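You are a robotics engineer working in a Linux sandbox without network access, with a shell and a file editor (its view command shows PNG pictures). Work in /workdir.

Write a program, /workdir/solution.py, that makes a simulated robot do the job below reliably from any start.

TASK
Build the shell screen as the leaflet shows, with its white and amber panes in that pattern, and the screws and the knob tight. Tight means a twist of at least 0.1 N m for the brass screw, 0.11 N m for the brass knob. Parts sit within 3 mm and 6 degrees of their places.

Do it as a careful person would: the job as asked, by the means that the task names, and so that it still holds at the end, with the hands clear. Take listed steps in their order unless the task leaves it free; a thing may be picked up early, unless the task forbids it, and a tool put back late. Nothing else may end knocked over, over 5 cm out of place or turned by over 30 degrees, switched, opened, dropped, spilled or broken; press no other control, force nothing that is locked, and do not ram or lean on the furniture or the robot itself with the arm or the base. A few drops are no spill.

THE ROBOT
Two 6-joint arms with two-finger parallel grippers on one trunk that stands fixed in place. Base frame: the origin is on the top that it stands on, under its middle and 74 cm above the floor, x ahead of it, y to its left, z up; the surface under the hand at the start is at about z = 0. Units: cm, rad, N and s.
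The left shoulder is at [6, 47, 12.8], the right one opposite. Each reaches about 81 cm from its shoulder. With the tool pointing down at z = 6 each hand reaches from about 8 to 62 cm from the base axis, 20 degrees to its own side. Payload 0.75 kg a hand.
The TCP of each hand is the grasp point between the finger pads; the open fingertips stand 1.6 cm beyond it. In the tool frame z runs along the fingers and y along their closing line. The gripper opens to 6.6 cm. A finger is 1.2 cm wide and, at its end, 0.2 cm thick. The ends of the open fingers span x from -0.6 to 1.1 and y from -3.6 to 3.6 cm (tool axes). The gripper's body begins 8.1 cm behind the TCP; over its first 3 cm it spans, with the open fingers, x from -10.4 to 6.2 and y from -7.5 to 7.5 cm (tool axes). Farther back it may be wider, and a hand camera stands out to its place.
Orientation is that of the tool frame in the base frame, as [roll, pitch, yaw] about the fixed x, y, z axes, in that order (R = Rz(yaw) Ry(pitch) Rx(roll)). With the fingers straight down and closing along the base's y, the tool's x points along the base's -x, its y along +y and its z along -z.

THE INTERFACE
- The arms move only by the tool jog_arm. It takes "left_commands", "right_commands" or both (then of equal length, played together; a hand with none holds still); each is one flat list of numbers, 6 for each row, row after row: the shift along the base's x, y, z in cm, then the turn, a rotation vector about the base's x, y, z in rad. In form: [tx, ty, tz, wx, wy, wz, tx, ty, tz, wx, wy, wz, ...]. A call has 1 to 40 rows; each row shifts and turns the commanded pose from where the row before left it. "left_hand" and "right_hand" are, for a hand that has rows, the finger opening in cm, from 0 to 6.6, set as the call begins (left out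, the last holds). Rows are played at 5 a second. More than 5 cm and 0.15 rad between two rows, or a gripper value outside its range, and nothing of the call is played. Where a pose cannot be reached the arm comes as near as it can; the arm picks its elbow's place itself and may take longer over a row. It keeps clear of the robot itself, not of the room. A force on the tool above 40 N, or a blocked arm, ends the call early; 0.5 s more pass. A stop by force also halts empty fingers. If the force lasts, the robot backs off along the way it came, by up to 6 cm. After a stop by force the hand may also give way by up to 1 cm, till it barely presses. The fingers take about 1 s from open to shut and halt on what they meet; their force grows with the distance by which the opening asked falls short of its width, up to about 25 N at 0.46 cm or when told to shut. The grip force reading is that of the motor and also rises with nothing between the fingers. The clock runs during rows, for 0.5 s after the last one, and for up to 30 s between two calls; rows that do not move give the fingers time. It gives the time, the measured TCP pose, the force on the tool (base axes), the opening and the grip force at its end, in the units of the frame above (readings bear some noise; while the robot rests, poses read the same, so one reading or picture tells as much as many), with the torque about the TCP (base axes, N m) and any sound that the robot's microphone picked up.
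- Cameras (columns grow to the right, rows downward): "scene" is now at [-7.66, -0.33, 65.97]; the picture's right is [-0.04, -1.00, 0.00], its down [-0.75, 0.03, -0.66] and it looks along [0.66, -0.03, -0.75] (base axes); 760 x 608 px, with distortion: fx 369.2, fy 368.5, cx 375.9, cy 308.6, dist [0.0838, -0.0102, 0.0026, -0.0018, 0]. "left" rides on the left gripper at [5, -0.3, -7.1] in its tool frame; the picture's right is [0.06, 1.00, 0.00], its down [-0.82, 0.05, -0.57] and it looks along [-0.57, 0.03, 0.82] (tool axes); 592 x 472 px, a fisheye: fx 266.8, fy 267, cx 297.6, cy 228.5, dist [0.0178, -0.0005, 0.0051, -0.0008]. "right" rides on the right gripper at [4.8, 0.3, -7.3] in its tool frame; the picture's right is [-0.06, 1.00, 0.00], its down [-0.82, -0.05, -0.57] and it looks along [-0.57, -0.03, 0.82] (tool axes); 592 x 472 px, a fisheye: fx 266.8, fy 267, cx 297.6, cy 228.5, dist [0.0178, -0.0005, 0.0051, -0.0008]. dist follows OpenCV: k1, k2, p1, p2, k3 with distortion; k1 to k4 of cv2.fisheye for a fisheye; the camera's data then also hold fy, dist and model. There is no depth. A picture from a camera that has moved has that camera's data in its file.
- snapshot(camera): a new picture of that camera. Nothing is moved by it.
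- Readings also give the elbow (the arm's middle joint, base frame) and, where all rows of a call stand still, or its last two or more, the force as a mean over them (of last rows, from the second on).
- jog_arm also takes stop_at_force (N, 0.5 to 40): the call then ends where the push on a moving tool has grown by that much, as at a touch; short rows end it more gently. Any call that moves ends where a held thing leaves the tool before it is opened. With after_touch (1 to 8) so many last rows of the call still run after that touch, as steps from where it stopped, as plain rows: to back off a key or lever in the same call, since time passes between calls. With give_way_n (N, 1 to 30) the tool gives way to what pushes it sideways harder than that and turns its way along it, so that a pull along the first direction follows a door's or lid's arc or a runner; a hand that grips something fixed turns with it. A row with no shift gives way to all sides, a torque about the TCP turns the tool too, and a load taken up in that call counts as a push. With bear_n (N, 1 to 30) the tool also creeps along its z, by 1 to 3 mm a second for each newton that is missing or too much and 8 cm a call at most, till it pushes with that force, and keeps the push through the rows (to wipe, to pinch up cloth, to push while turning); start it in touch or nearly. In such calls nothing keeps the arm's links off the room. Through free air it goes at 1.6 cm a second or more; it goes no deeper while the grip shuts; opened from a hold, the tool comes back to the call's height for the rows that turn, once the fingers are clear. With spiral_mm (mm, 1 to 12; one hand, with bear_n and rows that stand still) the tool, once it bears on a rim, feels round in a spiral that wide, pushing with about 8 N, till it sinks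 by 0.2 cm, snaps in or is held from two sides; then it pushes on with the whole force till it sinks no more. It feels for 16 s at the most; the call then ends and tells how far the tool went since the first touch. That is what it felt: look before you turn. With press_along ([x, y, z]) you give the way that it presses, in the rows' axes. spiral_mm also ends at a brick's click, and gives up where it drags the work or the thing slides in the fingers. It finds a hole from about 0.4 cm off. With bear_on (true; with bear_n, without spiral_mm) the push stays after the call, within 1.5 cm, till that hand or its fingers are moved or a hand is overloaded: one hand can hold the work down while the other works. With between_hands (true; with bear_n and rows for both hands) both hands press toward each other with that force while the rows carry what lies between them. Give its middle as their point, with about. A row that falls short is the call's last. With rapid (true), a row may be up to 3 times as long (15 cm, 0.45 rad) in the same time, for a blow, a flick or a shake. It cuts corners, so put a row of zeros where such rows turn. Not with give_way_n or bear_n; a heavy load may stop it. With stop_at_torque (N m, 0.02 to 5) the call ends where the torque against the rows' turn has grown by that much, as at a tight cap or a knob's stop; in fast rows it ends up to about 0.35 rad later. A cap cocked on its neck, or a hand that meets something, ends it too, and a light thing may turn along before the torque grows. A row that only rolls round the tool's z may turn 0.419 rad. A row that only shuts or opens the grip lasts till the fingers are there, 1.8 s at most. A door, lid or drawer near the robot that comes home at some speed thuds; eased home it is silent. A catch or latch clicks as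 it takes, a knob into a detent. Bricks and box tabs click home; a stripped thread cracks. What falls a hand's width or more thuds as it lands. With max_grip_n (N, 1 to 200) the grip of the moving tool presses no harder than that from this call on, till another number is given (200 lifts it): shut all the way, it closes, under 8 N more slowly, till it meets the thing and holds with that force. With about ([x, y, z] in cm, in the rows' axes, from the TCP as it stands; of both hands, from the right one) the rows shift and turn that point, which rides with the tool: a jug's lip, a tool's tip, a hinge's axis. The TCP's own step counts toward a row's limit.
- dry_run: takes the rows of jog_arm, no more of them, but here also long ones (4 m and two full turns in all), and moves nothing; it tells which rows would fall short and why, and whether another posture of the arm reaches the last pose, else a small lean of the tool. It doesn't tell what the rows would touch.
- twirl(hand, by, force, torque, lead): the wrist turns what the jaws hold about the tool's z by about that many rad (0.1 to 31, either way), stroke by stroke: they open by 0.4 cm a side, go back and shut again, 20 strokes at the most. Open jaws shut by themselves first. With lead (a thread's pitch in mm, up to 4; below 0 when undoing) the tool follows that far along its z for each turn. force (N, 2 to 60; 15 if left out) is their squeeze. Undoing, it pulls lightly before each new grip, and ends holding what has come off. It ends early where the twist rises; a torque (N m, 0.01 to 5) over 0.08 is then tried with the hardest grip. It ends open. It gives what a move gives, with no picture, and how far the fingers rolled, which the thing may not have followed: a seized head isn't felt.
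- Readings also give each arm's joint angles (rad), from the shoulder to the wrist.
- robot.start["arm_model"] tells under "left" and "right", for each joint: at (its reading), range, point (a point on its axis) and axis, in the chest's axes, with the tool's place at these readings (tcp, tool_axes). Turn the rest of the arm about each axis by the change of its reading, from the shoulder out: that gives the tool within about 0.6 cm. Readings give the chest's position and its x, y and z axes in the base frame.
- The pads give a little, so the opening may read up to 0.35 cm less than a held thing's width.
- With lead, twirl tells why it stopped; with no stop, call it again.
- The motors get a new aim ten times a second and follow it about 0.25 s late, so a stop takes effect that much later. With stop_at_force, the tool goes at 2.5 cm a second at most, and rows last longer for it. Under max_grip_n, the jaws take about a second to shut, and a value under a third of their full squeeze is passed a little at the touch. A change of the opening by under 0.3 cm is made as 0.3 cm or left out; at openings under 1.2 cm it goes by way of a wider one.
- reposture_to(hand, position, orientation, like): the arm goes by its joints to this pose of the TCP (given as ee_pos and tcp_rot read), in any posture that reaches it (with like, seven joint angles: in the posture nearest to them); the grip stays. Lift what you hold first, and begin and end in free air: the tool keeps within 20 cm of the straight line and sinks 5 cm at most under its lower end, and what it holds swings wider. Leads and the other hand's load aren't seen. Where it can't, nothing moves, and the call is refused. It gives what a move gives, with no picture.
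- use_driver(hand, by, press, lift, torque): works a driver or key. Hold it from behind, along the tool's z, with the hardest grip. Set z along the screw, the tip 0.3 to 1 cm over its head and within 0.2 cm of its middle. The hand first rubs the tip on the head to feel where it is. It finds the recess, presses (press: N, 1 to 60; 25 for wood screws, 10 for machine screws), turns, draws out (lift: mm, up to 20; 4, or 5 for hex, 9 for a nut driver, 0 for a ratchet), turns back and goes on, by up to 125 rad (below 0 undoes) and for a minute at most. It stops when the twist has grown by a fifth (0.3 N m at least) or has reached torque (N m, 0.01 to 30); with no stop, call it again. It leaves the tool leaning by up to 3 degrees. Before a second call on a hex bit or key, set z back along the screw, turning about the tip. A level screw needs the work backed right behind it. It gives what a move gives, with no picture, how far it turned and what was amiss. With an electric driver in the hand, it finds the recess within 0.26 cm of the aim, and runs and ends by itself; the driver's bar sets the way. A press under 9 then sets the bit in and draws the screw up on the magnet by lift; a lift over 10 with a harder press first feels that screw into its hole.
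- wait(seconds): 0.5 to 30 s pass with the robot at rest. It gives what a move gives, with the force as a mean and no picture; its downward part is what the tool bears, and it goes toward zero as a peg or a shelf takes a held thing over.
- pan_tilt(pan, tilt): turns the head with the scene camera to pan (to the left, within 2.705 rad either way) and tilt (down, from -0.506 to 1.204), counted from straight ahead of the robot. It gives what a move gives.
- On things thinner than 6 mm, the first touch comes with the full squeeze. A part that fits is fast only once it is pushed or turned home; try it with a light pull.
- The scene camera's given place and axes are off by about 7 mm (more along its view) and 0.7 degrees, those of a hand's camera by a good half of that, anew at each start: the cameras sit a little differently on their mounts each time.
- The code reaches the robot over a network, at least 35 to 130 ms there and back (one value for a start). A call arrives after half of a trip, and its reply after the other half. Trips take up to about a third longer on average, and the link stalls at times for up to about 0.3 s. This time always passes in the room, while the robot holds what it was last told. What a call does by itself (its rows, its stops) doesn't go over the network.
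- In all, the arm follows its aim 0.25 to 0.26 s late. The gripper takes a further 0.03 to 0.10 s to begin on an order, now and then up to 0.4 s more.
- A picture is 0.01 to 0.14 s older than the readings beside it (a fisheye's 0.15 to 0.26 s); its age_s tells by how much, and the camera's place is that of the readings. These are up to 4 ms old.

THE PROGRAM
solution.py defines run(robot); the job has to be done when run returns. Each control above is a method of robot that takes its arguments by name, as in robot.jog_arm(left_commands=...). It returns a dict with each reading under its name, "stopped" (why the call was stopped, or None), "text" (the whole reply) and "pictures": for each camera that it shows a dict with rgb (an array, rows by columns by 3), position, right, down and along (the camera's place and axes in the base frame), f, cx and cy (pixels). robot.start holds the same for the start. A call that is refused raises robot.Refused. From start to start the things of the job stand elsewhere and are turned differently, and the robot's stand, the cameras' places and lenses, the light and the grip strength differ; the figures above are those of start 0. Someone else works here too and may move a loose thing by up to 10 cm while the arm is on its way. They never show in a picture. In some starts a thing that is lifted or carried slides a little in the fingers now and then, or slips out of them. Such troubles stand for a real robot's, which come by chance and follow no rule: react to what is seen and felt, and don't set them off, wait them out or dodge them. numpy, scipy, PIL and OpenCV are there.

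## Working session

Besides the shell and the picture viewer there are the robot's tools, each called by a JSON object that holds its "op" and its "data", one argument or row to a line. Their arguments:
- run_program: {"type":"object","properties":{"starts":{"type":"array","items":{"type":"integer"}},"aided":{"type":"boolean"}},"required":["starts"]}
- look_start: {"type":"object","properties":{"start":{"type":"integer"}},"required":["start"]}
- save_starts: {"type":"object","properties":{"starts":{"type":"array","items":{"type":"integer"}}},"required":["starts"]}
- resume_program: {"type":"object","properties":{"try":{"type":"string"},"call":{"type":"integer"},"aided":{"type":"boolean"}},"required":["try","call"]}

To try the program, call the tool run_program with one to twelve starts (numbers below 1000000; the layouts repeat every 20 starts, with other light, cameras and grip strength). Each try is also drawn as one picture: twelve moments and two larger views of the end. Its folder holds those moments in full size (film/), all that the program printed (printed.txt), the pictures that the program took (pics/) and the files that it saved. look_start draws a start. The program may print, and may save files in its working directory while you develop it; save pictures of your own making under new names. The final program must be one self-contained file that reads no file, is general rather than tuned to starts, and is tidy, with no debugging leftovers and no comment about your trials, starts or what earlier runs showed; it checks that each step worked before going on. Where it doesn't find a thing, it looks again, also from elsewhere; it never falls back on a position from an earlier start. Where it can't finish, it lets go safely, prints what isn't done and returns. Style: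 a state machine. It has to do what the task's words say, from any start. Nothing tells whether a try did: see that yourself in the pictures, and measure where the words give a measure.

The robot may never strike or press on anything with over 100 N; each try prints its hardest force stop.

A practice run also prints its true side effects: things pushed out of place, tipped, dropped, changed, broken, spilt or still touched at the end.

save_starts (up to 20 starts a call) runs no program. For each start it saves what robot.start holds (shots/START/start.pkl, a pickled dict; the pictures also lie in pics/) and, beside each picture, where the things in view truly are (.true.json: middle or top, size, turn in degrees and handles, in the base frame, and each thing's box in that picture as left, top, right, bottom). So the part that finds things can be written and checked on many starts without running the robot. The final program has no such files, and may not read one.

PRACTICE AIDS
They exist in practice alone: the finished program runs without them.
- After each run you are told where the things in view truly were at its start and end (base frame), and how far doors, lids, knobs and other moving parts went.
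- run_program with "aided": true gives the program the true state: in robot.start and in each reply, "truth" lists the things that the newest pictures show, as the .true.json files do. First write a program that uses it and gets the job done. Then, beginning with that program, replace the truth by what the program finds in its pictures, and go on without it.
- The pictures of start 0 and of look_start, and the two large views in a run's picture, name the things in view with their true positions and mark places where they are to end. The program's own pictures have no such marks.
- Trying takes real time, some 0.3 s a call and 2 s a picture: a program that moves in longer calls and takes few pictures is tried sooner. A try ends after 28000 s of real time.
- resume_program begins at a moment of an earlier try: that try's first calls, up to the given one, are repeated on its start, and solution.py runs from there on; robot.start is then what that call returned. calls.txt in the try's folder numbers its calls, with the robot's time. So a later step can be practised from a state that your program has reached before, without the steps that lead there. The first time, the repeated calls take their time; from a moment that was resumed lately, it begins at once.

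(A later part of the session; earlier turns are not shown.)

```bash
cd /workdir; cat src/c_arm.py
```

```text
# ---------------------------------------------------------------------------------------------
# Arms
# ---------------------------------------------------------------------------------------------

JOINTS = [0, 1, 3, 4, 5, 6]
WAIST, SHOULDER, ELBOW, FOREARM, WRIST, ROLL = range(6)
WIDE_OPEN = 6.6
FULL_GRIP = 200
ROLL_RANGE = 2.85


class Kinematics:
    """An arm's chain of joints, from the model that the robot gives."""

    LEAST_ELBOW = 0.33

    def __init__(self, model, chest):
        self.rest = np.array(model["at"])[JOINTS]
        self.limits = np.array(model["range"])[JOINTS] + [0.08, -0.08]
        self.limits[2, 0] = self.LEAST_ELBOW
        self.points = np.array(model["point"])[JOINTS] + chest
        axes = np.array(model["axis"])[JOINTS]
        self.axes = axes / np.linalg.norm(axes, axis=1, keepdims=True)
        self.tool = pose(*np.add(model["tcp"], chest))
        self.tool[:3, :3] = Rotation.from_matrix(np.transpose(model["tool_axes"])).as_matrix()

    def forward(self, joints):
        """The tool's pose, and the joints' twists in base axes as columns."""
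        chain, twists = np.eye(4), []
        turns = Rotation.from_rotvec(self.axes * (joints - self.rest)[:, None]).as_matrix()
        for point, axis, turn in zip(self.points, self.axes, turns):
            link = np.eye(4)
            link[:3, :3], link[:3, 3] = turn, point - turn @ point
            twists.append(np.r_[carry(chain, point), chain[:3, :3] @ axis])
            chain = chain @ link
        points, axes = np.hsplit(np.array(twists), 2)
        return chain @ self.tool, np.c_[np.cross(points, axes), axes].T

    def solve(self, goal, seed):
        """The joint angles near a seed that come closest to a pose."""
        joints, weights = np.array(seed, float), np.array([1, 1, 1, 20, 20, 20])
        for _ in range(40):
            tool, twists = self.forward(joints)
            miss = gap(goal, tool) * weights
            if np.abs(miss).max() < 1e-3:
                break
            jacobian = adjoint(pose(*-tool[:3, 3])) @ twists * weights[:, None]
            step = np.linalg.solve(jacobian.T @ jacobian + 0.05 * np.eye(6), jacobian.T @ miss)
            joints += step * min(1, 0.3 / np.abs(step).max())
        return joints

    def reaches(self, goal):
        joints = wrap(self.solve(goal, self.rest))
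        within = np.all((joints > self.limits[:, 0]) & (joints < self.limits[:, 1]))
        return within and np.abs(gap(goal, self.forward(joints)[0])).max() < 0.02


class Arm:
    """Moves one arm to true poses. It allows for the joints' offsets, sag and friction."""

    SLACK = np.array([0.6, 1.5, 1.5, 1, 1, 2]) * 1e-3
    LEARNING = 0.4

    def __init__(self, robot, side):
        start = robot.start
        self.robot, self.side = robot, side
        self.sign = 1 if side == "left" else -1
        self.shoulder = np.array([6, 47 * self.sign])
        self.chain = Kinematics(start["arm_model"][side], start["chest position"])
        self._read(start)
        self._guess_aim()
        self.offsets = np.zeros(6)
        self.mount = self.given_mount = inverse(self.tool) @ camera_pose(start["pictures"][side])

    def _read(self, reply):
        read = pose(*reply[f"{self.side}_ee_pos"])
        read[:3, :3] = Rotation.from_euler("xyz", reply[f"{self.side}_tcp_rot"]).as_matrix()
        self.joints = self.chain.solve(read, np.array(reply[f"{self.side}_joint angles"])[JOINTS])
        self.width = reply[f"{self.side}_gripper_width"]

    def _guess_aim(self):
        """Takes the arm to be commanded to stay where it is. The next move tells how true that was."""
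        self.aim = self.chain.forward(self.joints - self._sag_and_friction(self.joints)[0])[0]
        self.learning = 1

    @property
    def tool(self):
        """Where the tool truly is."""
        return self.chain.forward(self.joints + self.offsets)[0]

    def bearing(self, place):
        """The direction from the shoulder to a place."""
        return np.arctan2(*(place[:2, 3] - self.shoulder)[::-1])

    def leaning(self, goal, point=(0, 0, 0)):
        """A pose, leant outwards about a point of the tool as far as it takes to come within reach."""
        pivot = pose(*carry(goal, point), self.bearing(goal))
        leant = (pivot @ twist([0, 0, 0, 0, -lean, 0]) @ inverse(pivot) @ goal for lean in np.arange(0, 0.15, 0.015))
        return next(filter(self.chain.reaches, leant), goal)

    def _jog(self, aims, width=None, **options):
        """Plays aims, one a row. Tells why the robot stopped early, if it did."""
        rows = list(map(gap, aims, [self.aim, *aims]))
        if width is not None:
            options[f"{self.side}_hand"] = float(width)
        reply = self.robot.jog_arm(**{f"{self.side}_commands": np.ravel(rows).tolist()}, **options)
        self._read(reply)
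        self.aim = aims[-1]
        short = "out of reach" in reply["text"]
        if reply["stopped"] or short:
            self._guess_aim()
        if short:
            raise Trouble(f"the {self.side} arm fell short")
        return reply["stopped"]

    def _sag_and_friction(self, joints):
        """How far each joint hangs from its aim in a posture, and how far it trails when it moves."""
        lever = np.linalg.norm(self.chain.forward(joints)[0][:2, 3] - self.shoulder)
        return np.array([[0, 0.5 * lever, 12, 0, 0, 0], [2.2, 5 + 0.29 * lever, 5.2, 1.8, 3.7, 2.6]]) * 1e-3

    def _play(self, postures, width=None, touching=False):
        """Plays joint readings, one a row. At the end the lead is taken off, or the joints would creep on."""
        resting, joints, ways, aims = self.chain.solve(self.aim, self.joints), self.joints, np.zeros(6), []
        for posture in postures:
            moving = np.abs(posture - joints) > self.SLACK
            ways = np.where(moving, np.sign(posture - joints), ways)
            joints = np.where(moving, posture, joints)
            sag, friction = self._sag_and_friction(joints)
            resting = np.where(ways == 0, resting, joints - sag)
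            aims.append(resting + ways * friction)
        aims += [aims[-1]] * (3 if width is None else max(3, 5 - len(aims))) + [resting]
        aims = [self.aim] + [self.chain.forward(aim)[0] for aim in aims]
        rows = []
        for start, row in zip(aims, map(gap, aims[1:], aims)):
            parts = int(max(np.linalg.norm(row[:3]) / 4.8, np.linalg.norm(row[3:]) / 0.145)) + 1
            rows += [nudged(start, row * (part + 1) / parts) for part in range(parts)]
        for first in range(0, len(rows), 40):
            if why := self._jog(rows[first:first + 40], width):
                raise Trouble(f"the {self.side} arm was stopped: {why}")
        if not touching:
            self.aim = self.chain.forward(resting - self.learning * (joints - self.joints) * (ways != 0))[0]
            self.learning = self.LEARNING

    def follow(self, path, **options):
        """Plays true poses, one a row. The option touching says that something may hold the tool back."""
        postures = list(itertools.accumulate(path, lambda seed, goal: self.chain.solve(goal, seed),
                                             initial=self.joints + self.offsets))
        if np.abs(gap(path[-1], self.chain.forward(postures[-1])[0])).max() > 0.05:
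            raise Trouble(f"the {self.side} arm cannot reach that far")
        self._play(postures[1:] - self.offsets, **options)

    def _slopes(self, point):
        """Where a point of the tool is, and how each joint moves it."""
        tool, twists = self.chain.forward(self.joints + self.offsets)
        here = carry(tool, point)
        return here, (adjoint(pose(*-here)) @ twists)[:3]

    def line_up(self, point, target, height, tolerance=0.06):
        """Brings a point of the tool so high over a target that the shoulder alone lets it down there.

        The elbow, which sticks and slips the most, stays still.
        """
        for _ in range(8):
            here, slopes = self._slopes(point)
            change = np.zeros(6)
            change[[WAIST, SHOULDER, WRIST]] = np.linalg.solve(slopes[:, [WAIST, SHOULDER, WRIST]], target - here)
            change[SHOULDER] += height / slopes[2, SHOULDER]
            change *= np.linalg.norm(slopes * change, axis=0) > np.array([1, 4, 0, 0, 1, 0]) * tolerance
            if not change.any():
                break
            self._play([self.joints + change])

    def dip(self, depth):
        """Lets the tool down, or up, by the shoulder alone."""
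        change = np.eye(6)[SHOULDER] * -depth / self._slopes((0, 0, 0))[1][2, SHOULDER]
        self._play([self.joints + share * change for share in np.linspace(0.25, 1, 4)], touching=depth > 0)

    def _glide(self, start, goal, step):
        """Poses on the straight way to a goal, with a soft start and end. The wrist never winds up."""
        first, last = (np.r_[end[:3, 3], untwist(pose(yaw=-self.bearing(end)) @ end @ DOWNWARD)[3:]]
                       for end in (start, goal))
        turn = max(np.linalg.norm((last - first)[3:]), np.linalg.norm(gap(goal, start)[3:]))
        count = int(np.ceil(1.25 * max(np.linalg.norm((last - first)[:3]) / step, turn / 0.13) + 0.01))
        speeds = np.minimum(np.minimum(np.arange(1, count + 1), np.arange(count, 0, -1)), 1 + count / 5)
        for six in first + np.outer(np.cumsum(speeds) / speeds.sum(), last - first):
            yield pose(*six[:3], self.bearing(twist(six))) @ twist([0, 0, 0, *six[3:]]) @ DOWNWARD

    def move(self, *goals, step=3.0, **options):
        legs = zip((self.tool, *goals), goals)
        self.follow([target for start, goal in legs for target in self._glide(start, goal, step)], **options)

    def settle(self, goal, point=(0, 0, 0), sideways=0.08, upward=0.3):
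        """Nudges the tool until a point of it is this near to its place in the goal."""
        for _ in range(5):
            miss = carry(goal, point) - carry(self.tool, point)
            turn = np.linalg.norm(gap(goal, self.tool)[3:])
            if np.hypot(*miss[:2]) < sideways and abs(miss[2]) < upward and turn < 0.02:
                return
            self.move(goal, step=0.6)
        if (carry(self.tool, point) - carry(goal, point))[2] > upward + 0.2:
            raise Trouble(f"something is under the {self.side} hand")

    def grip(self, width, force=FULL_GRIP):
        self._jog([self.aim] * 7, width, max_grip_n=force)

    def roll(self, to, step, point=(0, 0, 0), **options):
        """Rolls the wrist to an angle, about a point of the tool. Tells whether a twist stopped it."""
        angles = np.linspace(0, to - self.joints[ROLL], min(40, int(abs(to - self.joints[ROLL]) / step) + 1) + 1)
        aims = [self.aim @ pose(*point, angle) @ inverse(pose(*point)) for angle in angles[1:]]
        why = self._jog((aims + aims[-1:] * 3)[:40], **options)
        if why and "torque" not in why and "left the tool" not in why:
            raise Trouble(f"the {self.side} arm was stopped: {why}")
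        return bool(why) and "torque" in why

    def snapshot(self):
        picture = self.robot.snapshot(camera=self.side)["pictures"][self.side]
        self.joints = self.chain.solve(camera_pose(picture) @ inverse(self.given_mount), self.joints)
        return View(picture, self.tool @ self.mount)

    def hide_fingers(self, view):
        for hull in FINGER_HULLS:
            for side in (1, -1):
                view.hide(carry(self.tool, (hull + [0, self.width / 2, 0]) * [1, side, 1]))

    def look(self):
        """A view from the hand, without its own fingers."""
        view = self.snapshot()
        self.hide_fingers(view)
        return view

    def fit_fingers(self, covariance):
        """Corrects the camera's place on the hand by the fingers' outline. Gives the doubt that is left."""
        view, tool = self.snapshot(), self.tool
        corners = [(FINGER_OUTLINE + [0, self.width / 2, 0]) * [1, side, 1] for side in (1, -1)]
        strewn = [(a + share * (b - a), side * (b - a) / np.linalg.norm(b - a))
                  for side, finger in zip((1, -1), corners)
                  for a, b, count in zip(finger, finger[1:], (14, 20, 10, 50))
                  for share in np.linspace(0.06, 0.94, count)]
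        points, tangents = map(np.array, zip(*strewn))
        edges = Outline(points, tangents, view.across(tool, points, tangents)[1],
                        np.tile([BLACK, NOTHING], (len(points), 1)), np.zeros((len(points), 2)),
                        np.ones(len(points), bool))
        rough = align_colours(view, list(silhouettes(view, edges, [BLACK])), tool, covariance)
        found = align_edges(view, edges, rough, tool, covariance)
        if found.score < 0.6:
            raise Trouble(f"the {self.side} camera does not make out its fingers")
        self.mount = inverse(found.pose) @ view.camera
        return found.covariance


class Calibration:
    """A Kalman filter over the arms' joint offsets, the three cameras' mounts and the frame's pose."""

    BLOCKS = {"left": 0, "right": 12, "scene": 24, "frame": 30}
    JOINT_ERRORS = np.array([0.025, 0.015, 0.02, 0.055, 0.04, 0.04])

    def __init__(self, robot, arms):
        self.robot, self.arms = robot, arms
        for arm in arms.values():
            arm.offsets, arm.mount = np.zeros(6), arm.given_mount
        self.head = camera_pose(robot.start["pictures"]["scene"])
        self.frame = np.eye(4)
        arm_doubt = spread(*self.JOINT_ERRORS, *np.zeros(6))
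        self.doubt = block_diag(arm_doubt, arm_doubt, spread(0.5, 0.5, 0.8, 0.012, 0.012, 0.012), np.zeros((6, 6)))

    def _block(self, name, skip=0):
        return slice(self.BLOCKS[name] + skip, self.BLOCKS[name] + skip + 6)

    def _reset(self, block, covariance):
        self.doubt[block, :] = self.doubt[:, block] = 0
        self.doubt[block, block] = covariance

    def set_mount(self, arm, covariance):
        """Takes over the doubt that the fit of an arm's fingers has left."""
        to_camera = adjoint(inverse(arm.mount))
        self._reset(self._block(arm.side, 6), to_camera @ covariance @ to_camera.T)

    def set_frame(self, place, shift, turn):
        """The frame stands flat on the table, within about this shift and turn of a place."""
        self.frame = pose(*place[:2, 3], 0, heading(place))
        self._reset(self._block("frame"), spread(shift, shift, 0.02, 0.001, 0.001, turn))

    def loosen_frame(self, shift, turn):
        """The frame may have been nudged by about this much."""
        self.doubt[self._block("frame"), self._block("frame")] += spread(shift, shift, 0, 0, 0, turn)

    def turn_frame_round(self):
        """Swaps the names of the frame's two like ends."""
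        self.frame = self.frame @ HALF_TURN
        swap = block_diag(np.eye(self.BLOCKS["frame"]), adjoint(HALF_TURN))
        self.doubt = swap @ self.doubt @ swap.T

    def overview(self):
        return View(self.robot.snapshot(camera="scene")["pictures"]["scene"], self.head)

    def sight_frame(self, view, shape, arm=None, others=(), least_score=0.6):
        """Fits the frame in a view of the head or of an arm. A good fit corrects everything."""
        effects = np.zeros((6, len(self.doubt)))
        if arm is None:
            effects[:, self._block("scene")] = adjoint(view.camera)
        else:
            joints = self._block(arm.side)
            self.doubt[joints, joints] += spread(*0.025 * self.JOINT_ERRORS)
            effects[:, joints] = arm.chain.forward(arm.joints + arm.offsets)[1]
            effects[:, self._block(arm.side, 6)] = adjoint(view.camera)
        effects = -adjoint(inverse(self.frame)) @ effects
        effects[:, self._block("frame")] = np.eye(6)
        prior = effects @ self.doubt @ effects.T + spread(0.01, 0.01, 0.01, 0.0005, 0.0005, 0.0005)
        found = fit(view, shape, self.frame, prior, others)
        if found.score < least_score:
            return False
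        gain = self.doubt @ effects.T @ np.linalg.inv(prior)
        self.doubt -= gain @ (prior - found.covariance) @ gain.T
        seen = inverse(view.camera) @ found.pose
        for _ in range(3):
            self._correct(gain @ untwist(inverse(self.frame) @ view.camera @ seen))
            view.camera = self.head if arm is None else arm.tool @ arm.mount
        return True

    def _correct(self, change):
        """Applies a change. The filter is linear, so a large one leaves some doubt behind."""
        for arm in self.arms.values():
            arm.offsets = arm.offsets + change[self._block(arm.side)]
            arm.mount = arm.mount @ twist(change[self._block(arm.side, 6)])
        self.head = self.head @ twist(change[self._block("scene")])
        self.frame = self.frame @ twist(change[self._block("frame")])
        self.doubt += spread(*0.08 * change)
```

```bash
cd /workdir; sed -n 1,360p src/d_job.py
```

```text
# ---------------------------------------------------------------------------------------------
# The parts and the leaflet's steps
# ---------------------------------------------------------------------------------------------

# What a search looks for, its model (none for the part itself), the places on it for parts,
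# and the turns to try where its footprint does not tell them apart.
Stand = namedtuple("Stand", "footprint shape places turns", defaults=[None, [pose()], [pose()]])
# grip: the hand's pose at the part's place. thickness: the part's size between the fingers.
# entry: the height of its foot where it first meets the screen. twist: N m at which turning ends.
# lying: the pose of its model at its place.
Kind = namedtuple("Kind", "name side pieces stand grip thickness entry twist lying", defaults=[None, np.eye(4)])
Step = namedtuple("Step", "kind seat deed", defaults=["fit the"])

RAIL_FOOT = 16.15
RAIL_TOP = RAIL_FOOT + RAIL_HEIGHT
PAD_MIDDLE = 0.35
HANDLE_MIDDLE = 6.9


def pine_stand(length, width, height, *layout):
    """Only the top of a stand offers edges, as its sides may lie in deep shade."""
    top, sides = slab(length / 2, width / 2, height - 0.01, height, PINE), slab(length / 2, width / 2, 0, height - 0.01, SHADE)
    return Stand(Footprint(length, width, height, PINE), Shape([top], [sides]), *layout)


ON_RACK = pine_stand(23.2, 7.85, 1.53, [pose(x, 0, 0, np.pi / 2) for x in range(-10, 11, 4)])
ON_HOLDER = pine_stand(3.62, 4.02, 1.93, [pose(z=0.08)], [pose(yaw=k * np.pi / 8) for k in range(8)])
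ON_BLOCK = pine_stand(6.62, 2.84, 0.88, [pose(-1.745), pose(1.745)])

GROOVED_POST = Kind("post", "left", POST, ON_HOLDER, hand(PAD_MIDDLE, 0, 14.7), 1.6, BASE_TOP)
WHITE_PANE = Kind("white pane", "left", pane(WHITE), ON_RACK, hand(PAD_MIDDLE, 0, 6.4), 0.25, POST_TOP)
AMBER_PANE = WHITE_PANE._replace(name="amber pane", pieces=pane(AMBER))
CROSS_BAR = Kind("cross bar", "right", BAR, Stand(Footprint(5.4, 1.4, 1.55, WOOD)),
                 hand(PAD_MIDDLE, 0, 2.1), 1.15, POST_TOP)
TOP_RAIL = Kind("top rail", "right", RAIL, Stand(Footprint(24.1, 2.5, 1.7, WOOD)),
                hand(PAD_MIDDLE, 0, 2.05), 2.5, POST_TOP)
BRASS_SCREW = Kind("screw", "right", SCREW, ON_BLOCK, hand(0.1, 0, 3.0), 1.08, RAIL_TOP, 0.05)
BRASS_KNOB = Kind("knob", "right", KNOB, Stand(Footprint(2.4, 2.4, 2.0, BRASS)),
                  hand(0.1, 0, 2.1), 2.56, RAIL_FOOT + STUD_TOP, 0.14)
SCREWDRIVER = Kind("screwdriver", "right", DRIVER, Stand(Footprint(5.4, 3.2, 3.0, HANDLE), turns=[pose(), HALF_TURN]),
                   hand(-0.55, 0, 1.88, np.pi), 3.3, RAIL_TOP + SCREW_HEAD, 0.16,
                   twist([HANDLE_MIDDLE, 0, 1.0, 0, 0.09 - np.pi / 2, 0]))


def across_bays(kinds, height):
    return [Step(kind, pose(x, 0, height)) for kind, x in zip(kinds, (-BAY, 0, BAY))]


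LEAFLET = [Step(GROOVED_POST, pose(x, 0, BASE_TOP - TENON)) for x in (-BAY / 2, BAY / 2)]
LEAFLET += across_bays([WHITE_PANE, AMBER_PANE, WHITE_PANE], 2.93)
LEAFLET += across_bays([CROSS_BAR] * 3, 8.98)
LEAFLET += across_bays([AMBER_PANE, WHITE_PANE, AMBER_PANE], 10.55)
LEAFLET += [Step(TOP_RAIL, pose(z=RAIL_FOOT))]
LEAFLET += [Step(BRASS_SCREW, pose(x, 0, RAIL_TOP - SHANK)) for x in (-SCREW_HOLE, SCREW_HOLE)]
LEAFLET += [Step(SCREWDRIVER, pose(x, 0, SCREWDRIVER.entry, np.pi), "tighten a screw with the")
            for x in (-SCREW_HOLE, SCREW_HOLE)]
LEAFLET += [Step(SCREWDRIVER, None, "put back the"), Step(BRASS_KNOB, pose(z=RAIL_TOP))]


# ---------------------------------------------------------------------------------------------
# The job
# ---------------------------------------------------------------------------------------------

State = Enum("State", "CALIBRATE PARK FIND GRASP STAND_UP CARRY INSERT FASTEN TIGHTEN STOW CHECK "
                      "RECOVER GIVE_UP FINISH DONE")

PATIENCE = 6
CLEAR_HEIGHT = 23.0
LOWEST_IN_BAY = 13.2
PIVOT_GRIP = 12
PIVOT_LEAN = 0.32
PRESS = 0.5
STEEPEST_TILT = 1.42
SURE_STAND = 0.68
IN_STAND = spread(0.2, 0.2, 0.04, 0.01, 0.01, 0.05)
VIEW_MISMATCH = spread(0.03, 0.03, 0.08, 0.002, 0.002, 0.004)
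AIM_SHIFTS = [(0, 0)] * 2 + [0.1 * direction(k * 2.4) for k in range(6)]

# Where the frame may stand for the left arm, the best first: its near post's x and y, and its yaw.
BERTHS = [(12.8, 0, 0.28), (12.8, 0, 0.24), (12.8, 0, 0.2), (12.8, 2, 0.08), (12.8, 3.3, 0)]


def tow_path(frame, post, goal):
    """Poses of the frame as its end post (at x = post) is drawn to a point and the other end trails.

    A long tow keeps some pull on the frame, which takes the trailing end away from the trays.
    """
    path, point, yaw = [frame], carry(frame, (post, 0, 0))[:2], heading(frame)
    outward = np.pi * (post < 0)
    while (distance := np.linalg.norm(goal - point)) > 0.05:
        off_axis = wrap(np.arctan2(*(goal - point)[::-1]) - yaw - outward)
        if distance > 13:
            off_axis = np.clip(off_axis, -1.3, 1.3)
        point = point + min(0.8, distance) * direction(yaw + outward + off_axis)
        yaw += min(0.8, distance) * np.sin(off_axis) / (2 * END_POST)
        path.append(pose(*point, 0, yaw) @ pose(-post))
    return path


def slant_of(held):
    """The angle between a held screwdriver and the fingers."""
    return np.arccos(min(-held[2, 2], 1))


def swing_of(held):
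    """The part of that angle that comes of pivoting between the pads."""
    return np.arctan2(-held[0, 2], -held[2, 2])


def swung(held, swing):
    """A held screwdriver's pose once it has pivoted to this angle and leans towards neither pad."""
    turn = Rotation.from_euler("yxy", [-swing_of(held), -np.arcsin(held[1, 2]), swing])
    return pose(z=0.2) @ twist([0, 0, 0, *turn.as_rotvec()]) @ pose(z=-0.2) @ held


class Job:
    """The state machine. Each state's method does its work and gives the next state.

    A setback leads by RECOVER and PARK to the stage that the present step has reached.
    """

    def __init__(self, robot):
        self.robot = robot
        self.arms = {side: Arm(robot, side) for side in ("left", "right")}
        self.world = Calibration(robot, self.arms)
        self.screen = Shape(FRAME)
        self.berths = {}
        self.done = 0
        self.stage = State.CALIBRATE
        self.setbacks = 0
        self.place = None
        self.stands = []
        self.held = None
        self.driver_home = None

    def run(self, state=State.CALIBRATE):
        while state is not State.DONE:
            try:
                state = getattr(self, state.name.lower())()
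            except (Trouble, self.robot.Refused) as trouble:
                print(f"{state.name}: {trouble}")
                self.setbacks += 1
                if state is State.GIVE_UP:
                    state = State.FINISH
                elif state is State.FINISH:
                    state = State.DONE
                else:
                    state = State.RECOVER if self.setbacks <= PATIENCE else State.GIVE_UP

    @property
    def step(self):
        return LEAFLET[min(self.done, len(LEAFLET) - 1)]

    @property
    def kind(self):
        return self.step.kind

    @property
    def arm(self):
        return self.arms[self.kind.side]

    @property
    def helper(self):
        return next(arm for arm in self.arms.values() if arm is not self.arm)

    @property
    def seat(self):
        return self.world.frame @ self.step.seat

    def reach_stage(self, stage):
        self.stage = stage
        return stage

    def count_step(self):
        """The present step is done: the model of the screen grows by its part."""
        self.done += 1
        self.setbacks = 0
        built = [piece for step in LEAFLET[:self.done] if step.kind is not SCREWDRIVER
                 for piece in moved(step.kind.pieces, step.seat)]
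        self.screen = Shape(FRAME + [piece for piece in built if piece[1] == WOOD],
                            [piece for piece in built if piece[1] != WOOD])
        self.stage = State.FIND

    # ----- Ways through the room

    def travel(self, arm, goal, height=CLEAR_HEIGHT, **options):
        """Up, across and down."""
        ends = [raised(end, max(0, height - end[2, 3])) for end in (arm.tool, goal)]
        arm.move(*map(arm.leaning, ends), goal, **options)

    def withdraw(self, arm):
        """Parks an arm, with what it holds, out of the other's way and out of the head's view."""
        rest, height = hand(22, 31 * arm.sign, 26, -0.6 * arm.sign), CLEAR_HEIGHT
        if arm is self.arm and self.held is not None:
            height = max(self.kind.entry + 1.6 + self.held[2, 3], 20)
            rest = hand(15, 20 * arm.sign, height)
        if np.linalg.norm(gap(rest, arm.tool)[:3]) > 2:
            self.travel(arm, rest, height)

    def surveys(self, arm, places):
        """Views of the table, each with the arm that took it: from the head, then from a hand."""
        yield self.world.overview(), None
        for x, y in places:
            self.travel(arm, hand(x, y * arm.sign, 26, 0, 0.1), width=WIDE_OPEN)
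            yield arm.look(), arm

    # ----- The frame

    def find_frame(self):
        last = self.world.frame
        for view, arm in self.surveys(self.helper, [(16, 8), (24, 14)]):
            for guess in [last, *search(view, Footprint(24.5, 9.2, 2.9, WOOD), 0, (8, 52, -24, 24), 2)]:
                turned = np.cos(heading(guess) - heading(last)) < 0
                self.world.set_frame(guess @ HALF_TURN if turned else guess, 0.5, 0.04)
                if self.world.sight_frame(view, self.screen, arm):
                    return
        self.world.set_frame(last, 0.5, 0.04)
        raise Trouble("the frame is not to be seen")

    def sight_frame(self, arm):
        if not self.world.sight_frame(arm.look(), self.screen, arm):
            raise Trouble("the frame is not where it was")

    def choose_berths(self, view):
        """For each arm, the best berth whose outer edge is bare table."""
        for corners, _ in FRAME:
            view.hide(carry(self.world.frame, corners))
        for arm in self.arms.values():
            berths = [pose(x, y * arm.sign, 0, yaw * arm.sign) @ pose(END_POST) for x, y, yaw in BERTHS]
            edge = np.linspace((-4, 5.6 * arm.sign, 0), (12.8, 5.6 * arm.sign, 0), 30)
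            pixels = view.project(np.array([carry(berth, edge) for berth in berths]))
            blocked = (view.shows(pixels) * (sample(likeness(view.rgb, TABLE), pixels) < 0.5)).sum(1)
            self.berths[arm.side] = berths[np.argmin(np.maximum(blocked, 1))]

    def calibrate(self):
        """Finds each camera's place on its hand, then the joints' offsets from views of the frame."""
        self.world = Calibration(self.robot, self.arms)
        for arm in self.arms.values():
            self.travel(arm, hand(10, 22 * arm.sign, 6, 0, -0.4))
            covariance = spread(0.35, 0.35, 0.35, 0.008, 0.008, 0.008)
            for width in (WIDE_OPEN, 2):
                arm.grip(width)
                covariance = arm.fit_fingers(covariance)
            self.world.set_mount(arm, covariance)
            self.withdraw(arm)
        self.find_frame()
        for arm in self.arms.values():
            frame = self.world.frame
            for turn, distance, tilt, height in ((0.5, 18, 0.45, 22), (0, 12, 0.1, 23), (-0.5, 18, 0.3, 27)):
                yaw = arm.bearing(frame) + turn * arm.sign
                arm.move(hand(*(frame[:2, 3] - distance * direction(yaw)), height, yaw, tilt), width=WIDE_OPEN)
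                self.sight_frame(arm)
            self.withdraw(arm)
        view = self.world.overview()
        if not self.world.sight_frame(view, self.screen):
            raise Trouble("the frame has moved")
        self.choose_berths(view)
        ends = carry(self.world.frame, [(-END_POST, 0, 0), (END_POST, 0, 0)])[:, :2]
        if np.linalg.norm(ends - BERTHS[0][:2], axis=1).argmin():
            self.world.turn_frame_round()
        self.stage = State.FIND
        return State.PARK

    def tow_reach(self, way, arm, *poses):
        """As much of the frame's way as an arm can go with all these poses (in the frame's axes) in reach."""
        return list(itertools.takewhile(lambda frame: all(arm.chain.reaches(frame @ each) for each in poses), way))

    def tow(self, post, goal):
        """Draws the end post at x = post towards a point, with the arm and the grip that get farthest."""
        railed = any(step.kind is TOP_RAIL for step in LEAFLET[:self.done])
        height, thickness = (RAIL_TOP + 0.1, TOP_RAIL.thickness) if railed else (POST_TOP - 2.3, 1.6)
        arms = [self.helper, self.arm] if self.held is None else [self.helper]
        plans = [(arm, hand(post, 0, height, 0, tilt), hand(post - 15 * tilt, 0, height + 5.5, 0, 1.6 * tilt))
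                 for tilt in (0, 0.15, 0.3) for arm in arms]
        way = tow_path(self.world.frame, post, goal)
        arm, grip, over = max(plans, key=lambda plan: len(self.tow_reach(way, *plan)))
        self.withdraw(self.helper if arm is self.arm else self.arm)
        self.travel(arm, self.world.frame @ over, height + 5.5, width=5)
        self.sight_frame(arm)
        way = [frame @ grip for frame in self.tow_reach(tow_path(self.world.frame, post, goal), arm, grip, over)]
        if not way:
            raise Trouble("the frame is out of reach")
        arm.move(raised(way[0], 1.5), way[0])
        arm.settle(way[0], sideways=0.15)
        arm.grip(0)
        if abs(arm.width - thickness) > 0.4:
            raise Trouble("the fingers missed the frame")
        arm.follow(way, touching=True)
        arm.move(pose(*0.7 * gap(way[-1], arm.tool)[:2]) @ way[-1], step=0.5, touching=True)
        self.world.set_frame(arm.tool @ inverse(grip), 0.6, 0.06)
        arm.grip(5)
        arm.move(self.world.frame @ over)
        self.sight_frame(arm)
        self.withdraw(arm)

    def park(self):
        """Brings the frame close, with its far end on the side of the arm that is to work."""
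        for tolerance in np.linspace(0.8, 2, 7) + (self.kind.twist is not None):
            ends = [carry(frame, [(-END_POST, 0, 0), (END_POST, 0, 0)])[:, :2]
                    for frame in (self.world.frame, self.berths[self.arm.side])]
            (near, far), (near_goal, far_goal) = ends
            far_goal = near + 2 * END_POST * (far_goal - near) / np.linalg.norm(far_goal - near)
            if np.linalg.norm(near - near_goal) > tolerance + 0.2:
                self.tow(-END_POST, near_goal)
            elif np.linalg.norm(far - far_goal) > tolerance:
                self.tow(END_POST, far_goal)
            else:
                return self.stage
        raise Trouble("the frame would not go where the arms reach it")

    # ----- Fetching a part

    def facing(self, place):
        """A part's place, turned as far as its shape allows towards a straight wrist."""
        off = wrap(heading(place @ self.kind.grip @ DOWNWARD) - self.arm.bearing(place))
        if self.kind is SCREWDRIVER:
            return place @ pose(yaw=np.clip(off, -ROLL_RANGE, ROLL_RANGE) - off)
        return place @ pose(yaw=(0 if self.kind.twist else wrap(2 * off) / 2) - off)

    def over_place(self, place, height=0.0):
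        """The hand's pose for a grasp of the part at a place, or that much over it."""
        return self.arm.leaning(raised(self.facing(place) @ self.kind.grip, height))

    def resting_doubt(self, shift, rise):
        """The doubt about the stand's place, or about the part's if it has none."""
        return spread(shift, shift, rise, 0.007, 0.007, min(0.15, 2 * shift / self.kind.stand.footprint.length))

    def candidates(self, view):
        """Where a view shows parts of the wanted kind, each with its stand, in the order to take them."""
        stand, shape = self.kind.stand, Shape(moved(self.kind.pieces, self.kind.lying))
        for corners, _ in (slab(12.5, 5, 0, BASE_TOP), slab(12.1, 1.3, 0, 21)):
            view.hide(carry(self.world.frame, corners))
        area = (6, 56, *sorted((2 * self.arm.sign, 56 * self.arm.sign)))
        found = []
        for rough in search(view, stand.footprint, TRAY_FLOOR, area, 5):
            stands, doubt = [], self.resting_doubt(0.5, 0.1)
            if stand.shape:
                rough, _, score = best_fit(view, stand.shape, rough @ stand.turns, doubt)
                if score < SURE_STAND:
                    continue
                stands, doubt = [(stand.shape, rough)], IN_STAND
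            fits = [best_fit(view, shape, rough @ place @ stand.turns, doubt, stands) for place in stand.places]
            found += [(each, stands) for each in fits if each.score > 0.4 or self.kind is BRASS_SCREW]
        found.sort(key=lambda each: -each[0].score)
        if self.kind is GROOVED_POST:
            found.sort(key=lambda each: (each[0].score < 0.6, round(each[0].pose[0, 3] / 5)))
        return [(each.pose, stands) for each, stands in found[:4]]

    def sight_place(self, shift, rise):
        """Fits the stand and then the part from the hand over them. Tells whether the part is there."""
        view, doubt, stand = self.arm.look(), self.resting_doubt(shift, rise), self.kind.stand
        if stand.shape:
            found = best_fit(view, stand.shape, self.stands[0][1] @ stand.turns, doubt)
            if found.score < SURE_STAND:
                return False
            self.place = min(found.pose @ stand.places, key=lambda each: np.linalg.norm(gap(each, self.place)[:3]))
            self.stands, doubt = [(stand.shape, found.pose)], IN_STAND
        shape = Shape(moved(self.kind.pieces, self.kind.lying))
        found = best_fit(view, shape, self.place @ stand.turns, doubt, self.stands)
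        self.place = pose(*found.pose[:3, 3], heading(found.pose))
```

```bash
cd /workdir; sed -n 361,700p src/d_job.py
```

```text
        return found.score > 0.58

    def find(self):
        for view, _ in self.surveys(self.arm, [(20, 30), (28, 38), (26, 20)]):
            for self.place, self.stands in self.candidates(view):
                self.travel(self.arm, self.over_place(self.place, 6), width=min(self.kind.thickness + 3, WIDE_OPEN))
                if self.sight_place(0.4, 0.15):
                    return State.GRASP
        raise Trouble(f"no {self.kind.name} is to be found")

    def gripping(self):
        return max(0.05, self.kind.thickness - 0.5) < self.arm.width < self.kind.thickness + 0.25

    def slip_doubt(self):
        """How the held part may have shifted in the fingers, as a covariance in its own axes."""
        to_part = adjoint(inverse(self.held) @ pose(z=1))
        lengthwise = 0.03 if self.kind is BRASS_SCREW else 0.1
        turns = (0.02, 0.03, 0.03) if self.kind is SCREWDRIVER else (0.015, 0.03, 0.01)
        return to_part @ spread(0.12, 0.03, lengthwise, *turns) @ to_part.T

    def find_held(self, *views):
        """Finds the part in the fingers: near where it was, or else farther off. Each view refines the last."""
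        tool, driver = self.arm.tool, self.kind is SCREWDRIVER
        swings = [swung(self.held, swing) for swing in np.arange(-0.2, 1.9, 0.2) if driver]
        for guesses, widening, least_score in (([self.held], 1, 0.55), ([self.held, *swings], 12, 0.43)):
            places, doubt, score = tool @ guesses, widening * self.slip_doubt(), 0
            for view in views:
                found = best_fit(view, Shape(self.kind.pieces), places, doubt, [(self.screen, self.world.frame)])
                if found.score > 0.43:
                    places, score = [found.pose], max(score, found.score)
                    doubt = self.slip_doubt() if driver else found.covariance + VIEW_MISMATCH
            if score > least_score:
                self.held = inverse(tool) @ places[0]
                return
        raise Trouble(f"the {self.kind.name} is not as it was in the fingers")

    def grasp(self):
        arm, kind = self.arm, self.kind
        arm.move(self.over_place(self.place, 3), width=kind.thickness + 2)
        if not self.sight_place(0.2, 0.08):
            raise Trouble(f"the {kind.name} is gone")
        goal = self.over_place(self.place)
        arm.move(raised(goal, 0.8), step=1)
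        arm.move(goal, step=0.6)
        arm.settle(goal, sideways=0.1, upward=0.15)
        miss = untwist(inverse(self.facing(self.place) @ kind.grip) @ arm.tool)
        arm.grip(0)
        if not self.gripping():
            raise Trouble(f"the fingers missed the {kind.name}")
        self.held = inverse(kind.grip @ twist(miss * [1, 0, 1, 0, 1, 0])) @ kind.lying
        self.stage = State.CARRY
        if kind is SCREWDRIVER:
            self.stage = State.STOW if self.step.seat is None else State.STAND_UP
            self.driver_home = self.place if self.driver_home is None else self.driver_home
        arm.move(raised(arm.tool, 4), step=1)
        self.find_held(arm.look())
        return self.stage

    # ----- Fitting a part

    def over_seat(self, height, shift=(0, 0)):
        """The hand's pose that has the part's foot at a height over its seat. Round parts go straight down."""
        place, foot = self.seat @ pose(*shift, height - self.step.seat[2, 3]), self.held[:3, 3]
        return self.arm.leaning(place @ (DOWNWARD @ pose(*-foot) if self.kind.twist else inverse(self.held)), foot)

    def foot(self):
        """The height of the held part's foot."""
        return (self.arm.tool @ self.held)[2, 3] - self.world.frame[2, 3]

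    def watch(self, height, aside=0):
        """Puts the idle hand where it sees the screen from the side, about the seat and this height."""
        sign, along = self.helper.sign, np.clip(self.step.seat[0, 3], -BAY, BAY) + aside
        height = max(13, height + (10 if self.kind.twist else 6))
        goal = self.world.frame @ hand(along, 16 * sign, height, -sign * np.pi / 2, 0.65)
        if np.linalg.norm(gap(goal, self.helper.tool)[:3]) > 1:
            self.helper.move(goal, width=WIDE_OPEN)

    def sight_both(self):
        """Finds the screen and the held part in the views of both hands."""
        self.world.loosen_frame(0.05, 0.004)
        views = {arm: arm.look() for arm in (self.arm, self.helper)}
        seen = False
        for arm, view in views.items():
            view.camera = arm.tool @ arm.mount
            self.arm.hide_fingers(view)
            part = (Shape(self.kind.pieces), self.arm.tool @ self.held)
            seen |= self.world.sight_frame(view, self.screen, arm, [part])
        if not seen:
            raise Trouble("the frame is not where it was")
        views[self.arm].camera = self.arm.tool @ self.arm.mount
        self.find_held(*views.values())

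    def carry(self):
        arm, kind = self.arm, self.kind
        self.watch(kind.entry)
        hover = self.over_seat(kind.entry + 1.6)
        if kind is GROOVED_POST:
            self.travel(arm, self.over_seat(kind.entry + 1.6, (0, 8)), hover[2, 3])
            arm.move(hover)
        else:
            self.travel(arm, hover, hover[2, 3] + 0.8)
        self.sight_both()
        return State.TIGHTEN if kind is SCREWDRIVER else State.INSERT

    def aim(self, shift):
        """Lines the held part up just over its seat."""
        arm, entry = self.arm, self.kind.entry
        hover = self.over_seat(entry + 0.5, shift)
        if np.linalg.norm(gap(hover, arm.tool)[3:]) > 0.012 or self.foot() > entry + 1:
            arm.move(hover, step=0.6)
        for last in (False, True):
            foot = self.held[:3, 3]
            arm.line_up(foot, carry(self.over_seat(entry, shift), foot), 0.5)
            if not last:
                self.sight_both()

    def let_go(self, stage):
        """Opens the fingers. Without the part in them, the step goes on from this stage."""
        self.held, self.stage = None, stage
        self.arm.grip(min(self.kind.thickness + 1.5, WIDE_OPEN))

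    def insert(self):
        arm, kind, seat = self.arm, self.kind, self.step.seat[2, 3]
        for shift in AIM_SHIFTS:
            self.aim(shift)
            arm.dip(self.foot() - kind.entry + 0.7)
            self.sight_both()
            if self.foot() < kind.entry - 0.3:
                lowest = seat + 0.1 if kind.twist else max(seat - 0.6, LOWEST_IN_BAY - self.held[2, 3])
                arm.move(self.over_seat(lowest), step=0.4 if kind.twist else 0.8, touching=True)
                if self.foot() < max(seat + 0.95, lowest + 0.6):
                    break
            arm.dip(self.foot() - kind.entry - 0.5)
        else:
            raise Trouble(f"the {kind.name} would not go in")
        if kind.twist:
            return self.reach_stage(State.FASTEN)
        self.let_go(State.CHECK)
        arm.move(raised(arm.tool, max(3, 21 - arm.tool[2, 3])), step=1.5)
        return State.CHECK

    def fasten(self):
        """Runs a screw or the knob down with the fingers, stroke by stroke, until the twist rises.

        The hand bears down on the knob, so that the frame does not turn along.
        """
        arm, kind = self.arm, self.kind
        self.withdraw(self.helper)
        if self.held is not None:
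            arm.roll(ROLL_RANGE, 0.2)
            self.let_go(State.FASTEN)
        else:
            self.travel(arm, arm.leaning(self.seat @ kind.grip @ pose(z=-2)), width=kind.thickness + 1.5)
        for stroke in range(12):
            arm.roll(-ROLL_RANGE, 0.4)
            self.world.loosen_frame(0.1, 0.008)
            self.sight_frame(arm)
            seat = pose(*self.seat[:3, 3], heading(arm.tool @ DOWNWARD))
            grip = arm.leaning(raised(seat @ kind.grip, 0.2 + max(0, 0.35 - 0.09 * stroke)), (0, 0, FINGERTIP))
            arm.settle(grip, (0, 0, FINGERTIP), upward=0.1)
            arm.grip(0)
            if not self.gripping():
                raise Trouble(f"the fingers missed the {kind.name}")
            if kind is BRASS_KNOB:
                arm.dip(0.6)
            tight = all(arm.roll(ROLL_RANGE, pace, stop_at_torque=kind.twist) for pace in (0.2, 0.1))
            self.let_go(State.CHECK if tight else State.FASTEN)
            if kind is BRASS_KNOB:
                arm.dip(-0.4)
            if tight:
                break
        else:
            if kind is BRASS_KNOB:
                raise Trouble("the knob does not get tight")
        arm.move(arm.leaning(raised(arm.tool, 3)), step=1.5)
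        return State.CHECK

    def inspect(self, aside):
        """Fits the part in its seat: a round one from above, others from the side."""
        kind, eye = self.kind, self.arm if self.kind.twist else self.helper
        if kind.twist:
            self.travel(eye, eye.leaning(self.seat @ pose(yaw=aside) @ kind.grip @ pose(z=-3.5)))
        else:
            self.withdraw(self.arm)
            self.watch(max(corners[:, 2].max() for corners, _ in moved(kind.pieces, self.step.seat)), 4 * aside)
        view = eye.look()
        self.world.loosen_frame(0.1, 0.008)
        if not self.world.sight_frame(view, self.screen, eye):
            raise Trouble("the frame is not where it was")
        return fit(view, Shape(kind.pieces), self.seat, spread(0.1, 0.05, 0.4, 0.01, 0.02, 0.01),
                   [(self.screen, self.world.frame)])

    def check(self):
        """Makes sure, from up to three sides, that the part is in its seat and all the way down."""
        kind, seen = self.kind, False
        for found in map(self.inspect, (0, 1, -1)):
            if found.score > (0.38 if kind.twist else 0.53):
                seen = True
                if gap(found.pose, self.seat)[2] < 0.3:
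                    break
        else:
            self.stage = (State.FASTEN if kind.twist else State.CHECK) if seen else State.FIND
            raise Trouble(f"the {kind.name} is not {'quite home' if seen else 'in its seat'}")
        self.withdraw(self.arm)
        helper = self.helper
        self.count_step()
        if self.done == len(LEAFLET):
            return State.FINISH
        if self.arm is helper:
            self.withdraw(helper)
        return State.PARK

    # ----- The screwdriver

    def on_tip(self, spot, yaw, tilt, swing):
        """The hand's pose that has the screwdriver's tip on a spot, at this angle to the fingers."""
        turned = hand(yaw=yaw, tilt=tilt)
        return pose(*(spot - (turned @ swung(self.held, swing))[:3, 3])) @ turned

    def stand_up(self):
        """Sets the screwdriver on its tip and swings the hand up in stages, so that it pivots in a light grip.

        It leans the way it is to pivot, so that the push on its tip helps.
        """
        arm, spot = self.arm, np.r_[self.driver_home[:2, 3] + (0, 7), TRAY_FLOOR]
        yaw = arm.bearing(self.driver_home) + 1.65
        self.travel(arm, hand(*spot[:2], 14, yaw), 14)
        self.find_held(arm.look())
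        for _ in range(8):
            swing = swing_of(self.held)
            if slant_of(self.held) < 0.045 or swing > STEEPEST_TILT + 0.12:
                break
            stages = [(min(each + np.clip(4 * swing, -PIVOT_LEAN, PIVOT_LEAN), STEEPEST_TILT), each)
                      for each in np.linspace(swing, max(swing - 0.45, 0.2 * swing), 9)]
            arm.move(*(self.on_tip(spot + [0, 0, height], yaw, *stages[0]) for height in (2, 1)))
            arm.grip(0, PIVOT_GRIP)
            way = [self.on_tip(spot - [0, 0, PRESS], yaw, *stage) for stage in stages]
            arm.follow([*(raised(way[0], height) for height in (1, 0.6, 0.3, 0, 0)), *way], touching=True)
            arm.grip(0)
            arm.move(raised(arm.tool, 2), step=1)
            self.held = swung(self.held, stages[-1][1])
            self.find_held(arm.look())
        if slant_of(self.held) > 0.08:
            self.lay_driver_down()
            raise Trouble("the screwdriver has to be taken anew")
        return self.reach_stage(State.CARRY)

    def drive(self):
        """Presses the screwdriver down and turns it. Tells whether the screw stopped it."""
        self.arm.dip(self.foot() - self.kind.entry + 1)
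        return self.arm.roll(ROLL_RANGE, 0.12, self.held[:3, 3], stop_at_torque=self.kind.twist)

    def tighten(self):
        for shift in AIM_SHIFTS:
            self.aim(shift)
            if slant_of(self.held) > 0.11:
                self.stage = State.STAND_UP
                raise Trouble("the screwdriver has tilted in the fingers")
            tight = self.drive() and self.drive()
            self.arm.dip(-1)
            if tight:
                break
        else:
            raise Trouble("the screw does not get tight")
        self.count_step()
        return self.reach_stage(State.STOW if self.step.seat is None else State.CARRY)

    def lay_driver_down(self):
        """Sets the screwdriver's tip where it lay and lowers the handle, which pivots in a light grip."""
        arm, home = self.arm, self.facing(self.driver_home)
        spot, yaw = np.r_[carry(home, (HANDLE_MIDDLE, 0, 0))[:2], TRAY_FLOOR], heading(home) + np.pi
        way = [self.on_tip(spot - [0, 0, 0.1], yaw, min(0, swing / 2 - PIVOT_LEAN), swing)
               for swing in np.linspace(min(swing_of(self.held), STEEPEST_TILT), STEEPEST_TILT, 26)]
        way = [raised(each, max(0, TRAY_FLOOR + FINGERTIP + 0.35 - each[2, 3])) for each in way]
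        self.travel(arm, raised(way[0], 3), RAIL_TOP + 9.5)
        arm.move(raised(way[0], 0.9), step=1)
        arm.grip(0, PIVOT_GRIP)
        arm.move(way[0], step=0.4, touching=True)
        arm.follow(way, touching=True)
        self.let_go(State.FIND)
        arm.move(raised(arm.tool, 6), step=1)

    def stow(self):
        self.lay_driver_down()
        self.place, self.stands = self.driver_home, []
        seen, off = self.sight_place(0.8, 0.2), gap(self.place, self.driver_home)
        if self.setbacks == 0 and not (seen and np.hypot(*off[:2]) < 3.5 and abs(off[5]) < 0.4):
            raise Trouble("the screwdriver is not in its place")
        self.withdraw(self.arm)
        self.count_step()
        return State.PARK

    # ----- Setbacks and the end

    def recover(self):
        """Frees and withdraws both hands, keeping hold of a part that is still held, and finds the frame."""
        for arm in self.arms.values():
            if arm is self.arm and self.held is not None:
                arm.grip(0)
                if not self.gripping():
                    self.held = None
                    self.stage = State.FIND
                elif self.stage is State.FASTEN:
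                    self.held = None
            if arm is not self.arm or self.held is None:
                arm.grip(min(arm.width + 1.5, WIDE_OPEN))
            self.withdraw(arm)
        if self.stage is State.CALIBRATE:
            return State.CALIBRATE
        self.find_frame()
        return State.PARK

    def give_up(self):
        """Says what is left and puts a held part back where it came from."""
        print("Not done:", ", ".join(f"{step.deed} {step.kind.name}" for step in LEAFLET[self.done:]))
        if self.held is not None and self.kind is SCREWDRIVER:
            self.lay_driver_down()
        elif self.held is not None:
            goal = self.facing(self.place) @ inverse(self.held)
            self.travel(self.arm, raised(goal, 3), self.kind.entry + 2.4 + self.held[2, 3])
            self.arm.move(raised(goal, 0.2), step=0.6, touching=True)
        return State.FINISH

    def finish(self):
        self.held = None
        for arm in self.arms.values():
            arm.grip(min(arm.width + 1.5, WIDE_OPEN))
            self.withdraw(arm)
        return State.DONE


def run(robot):
    Job(robot).run()
```

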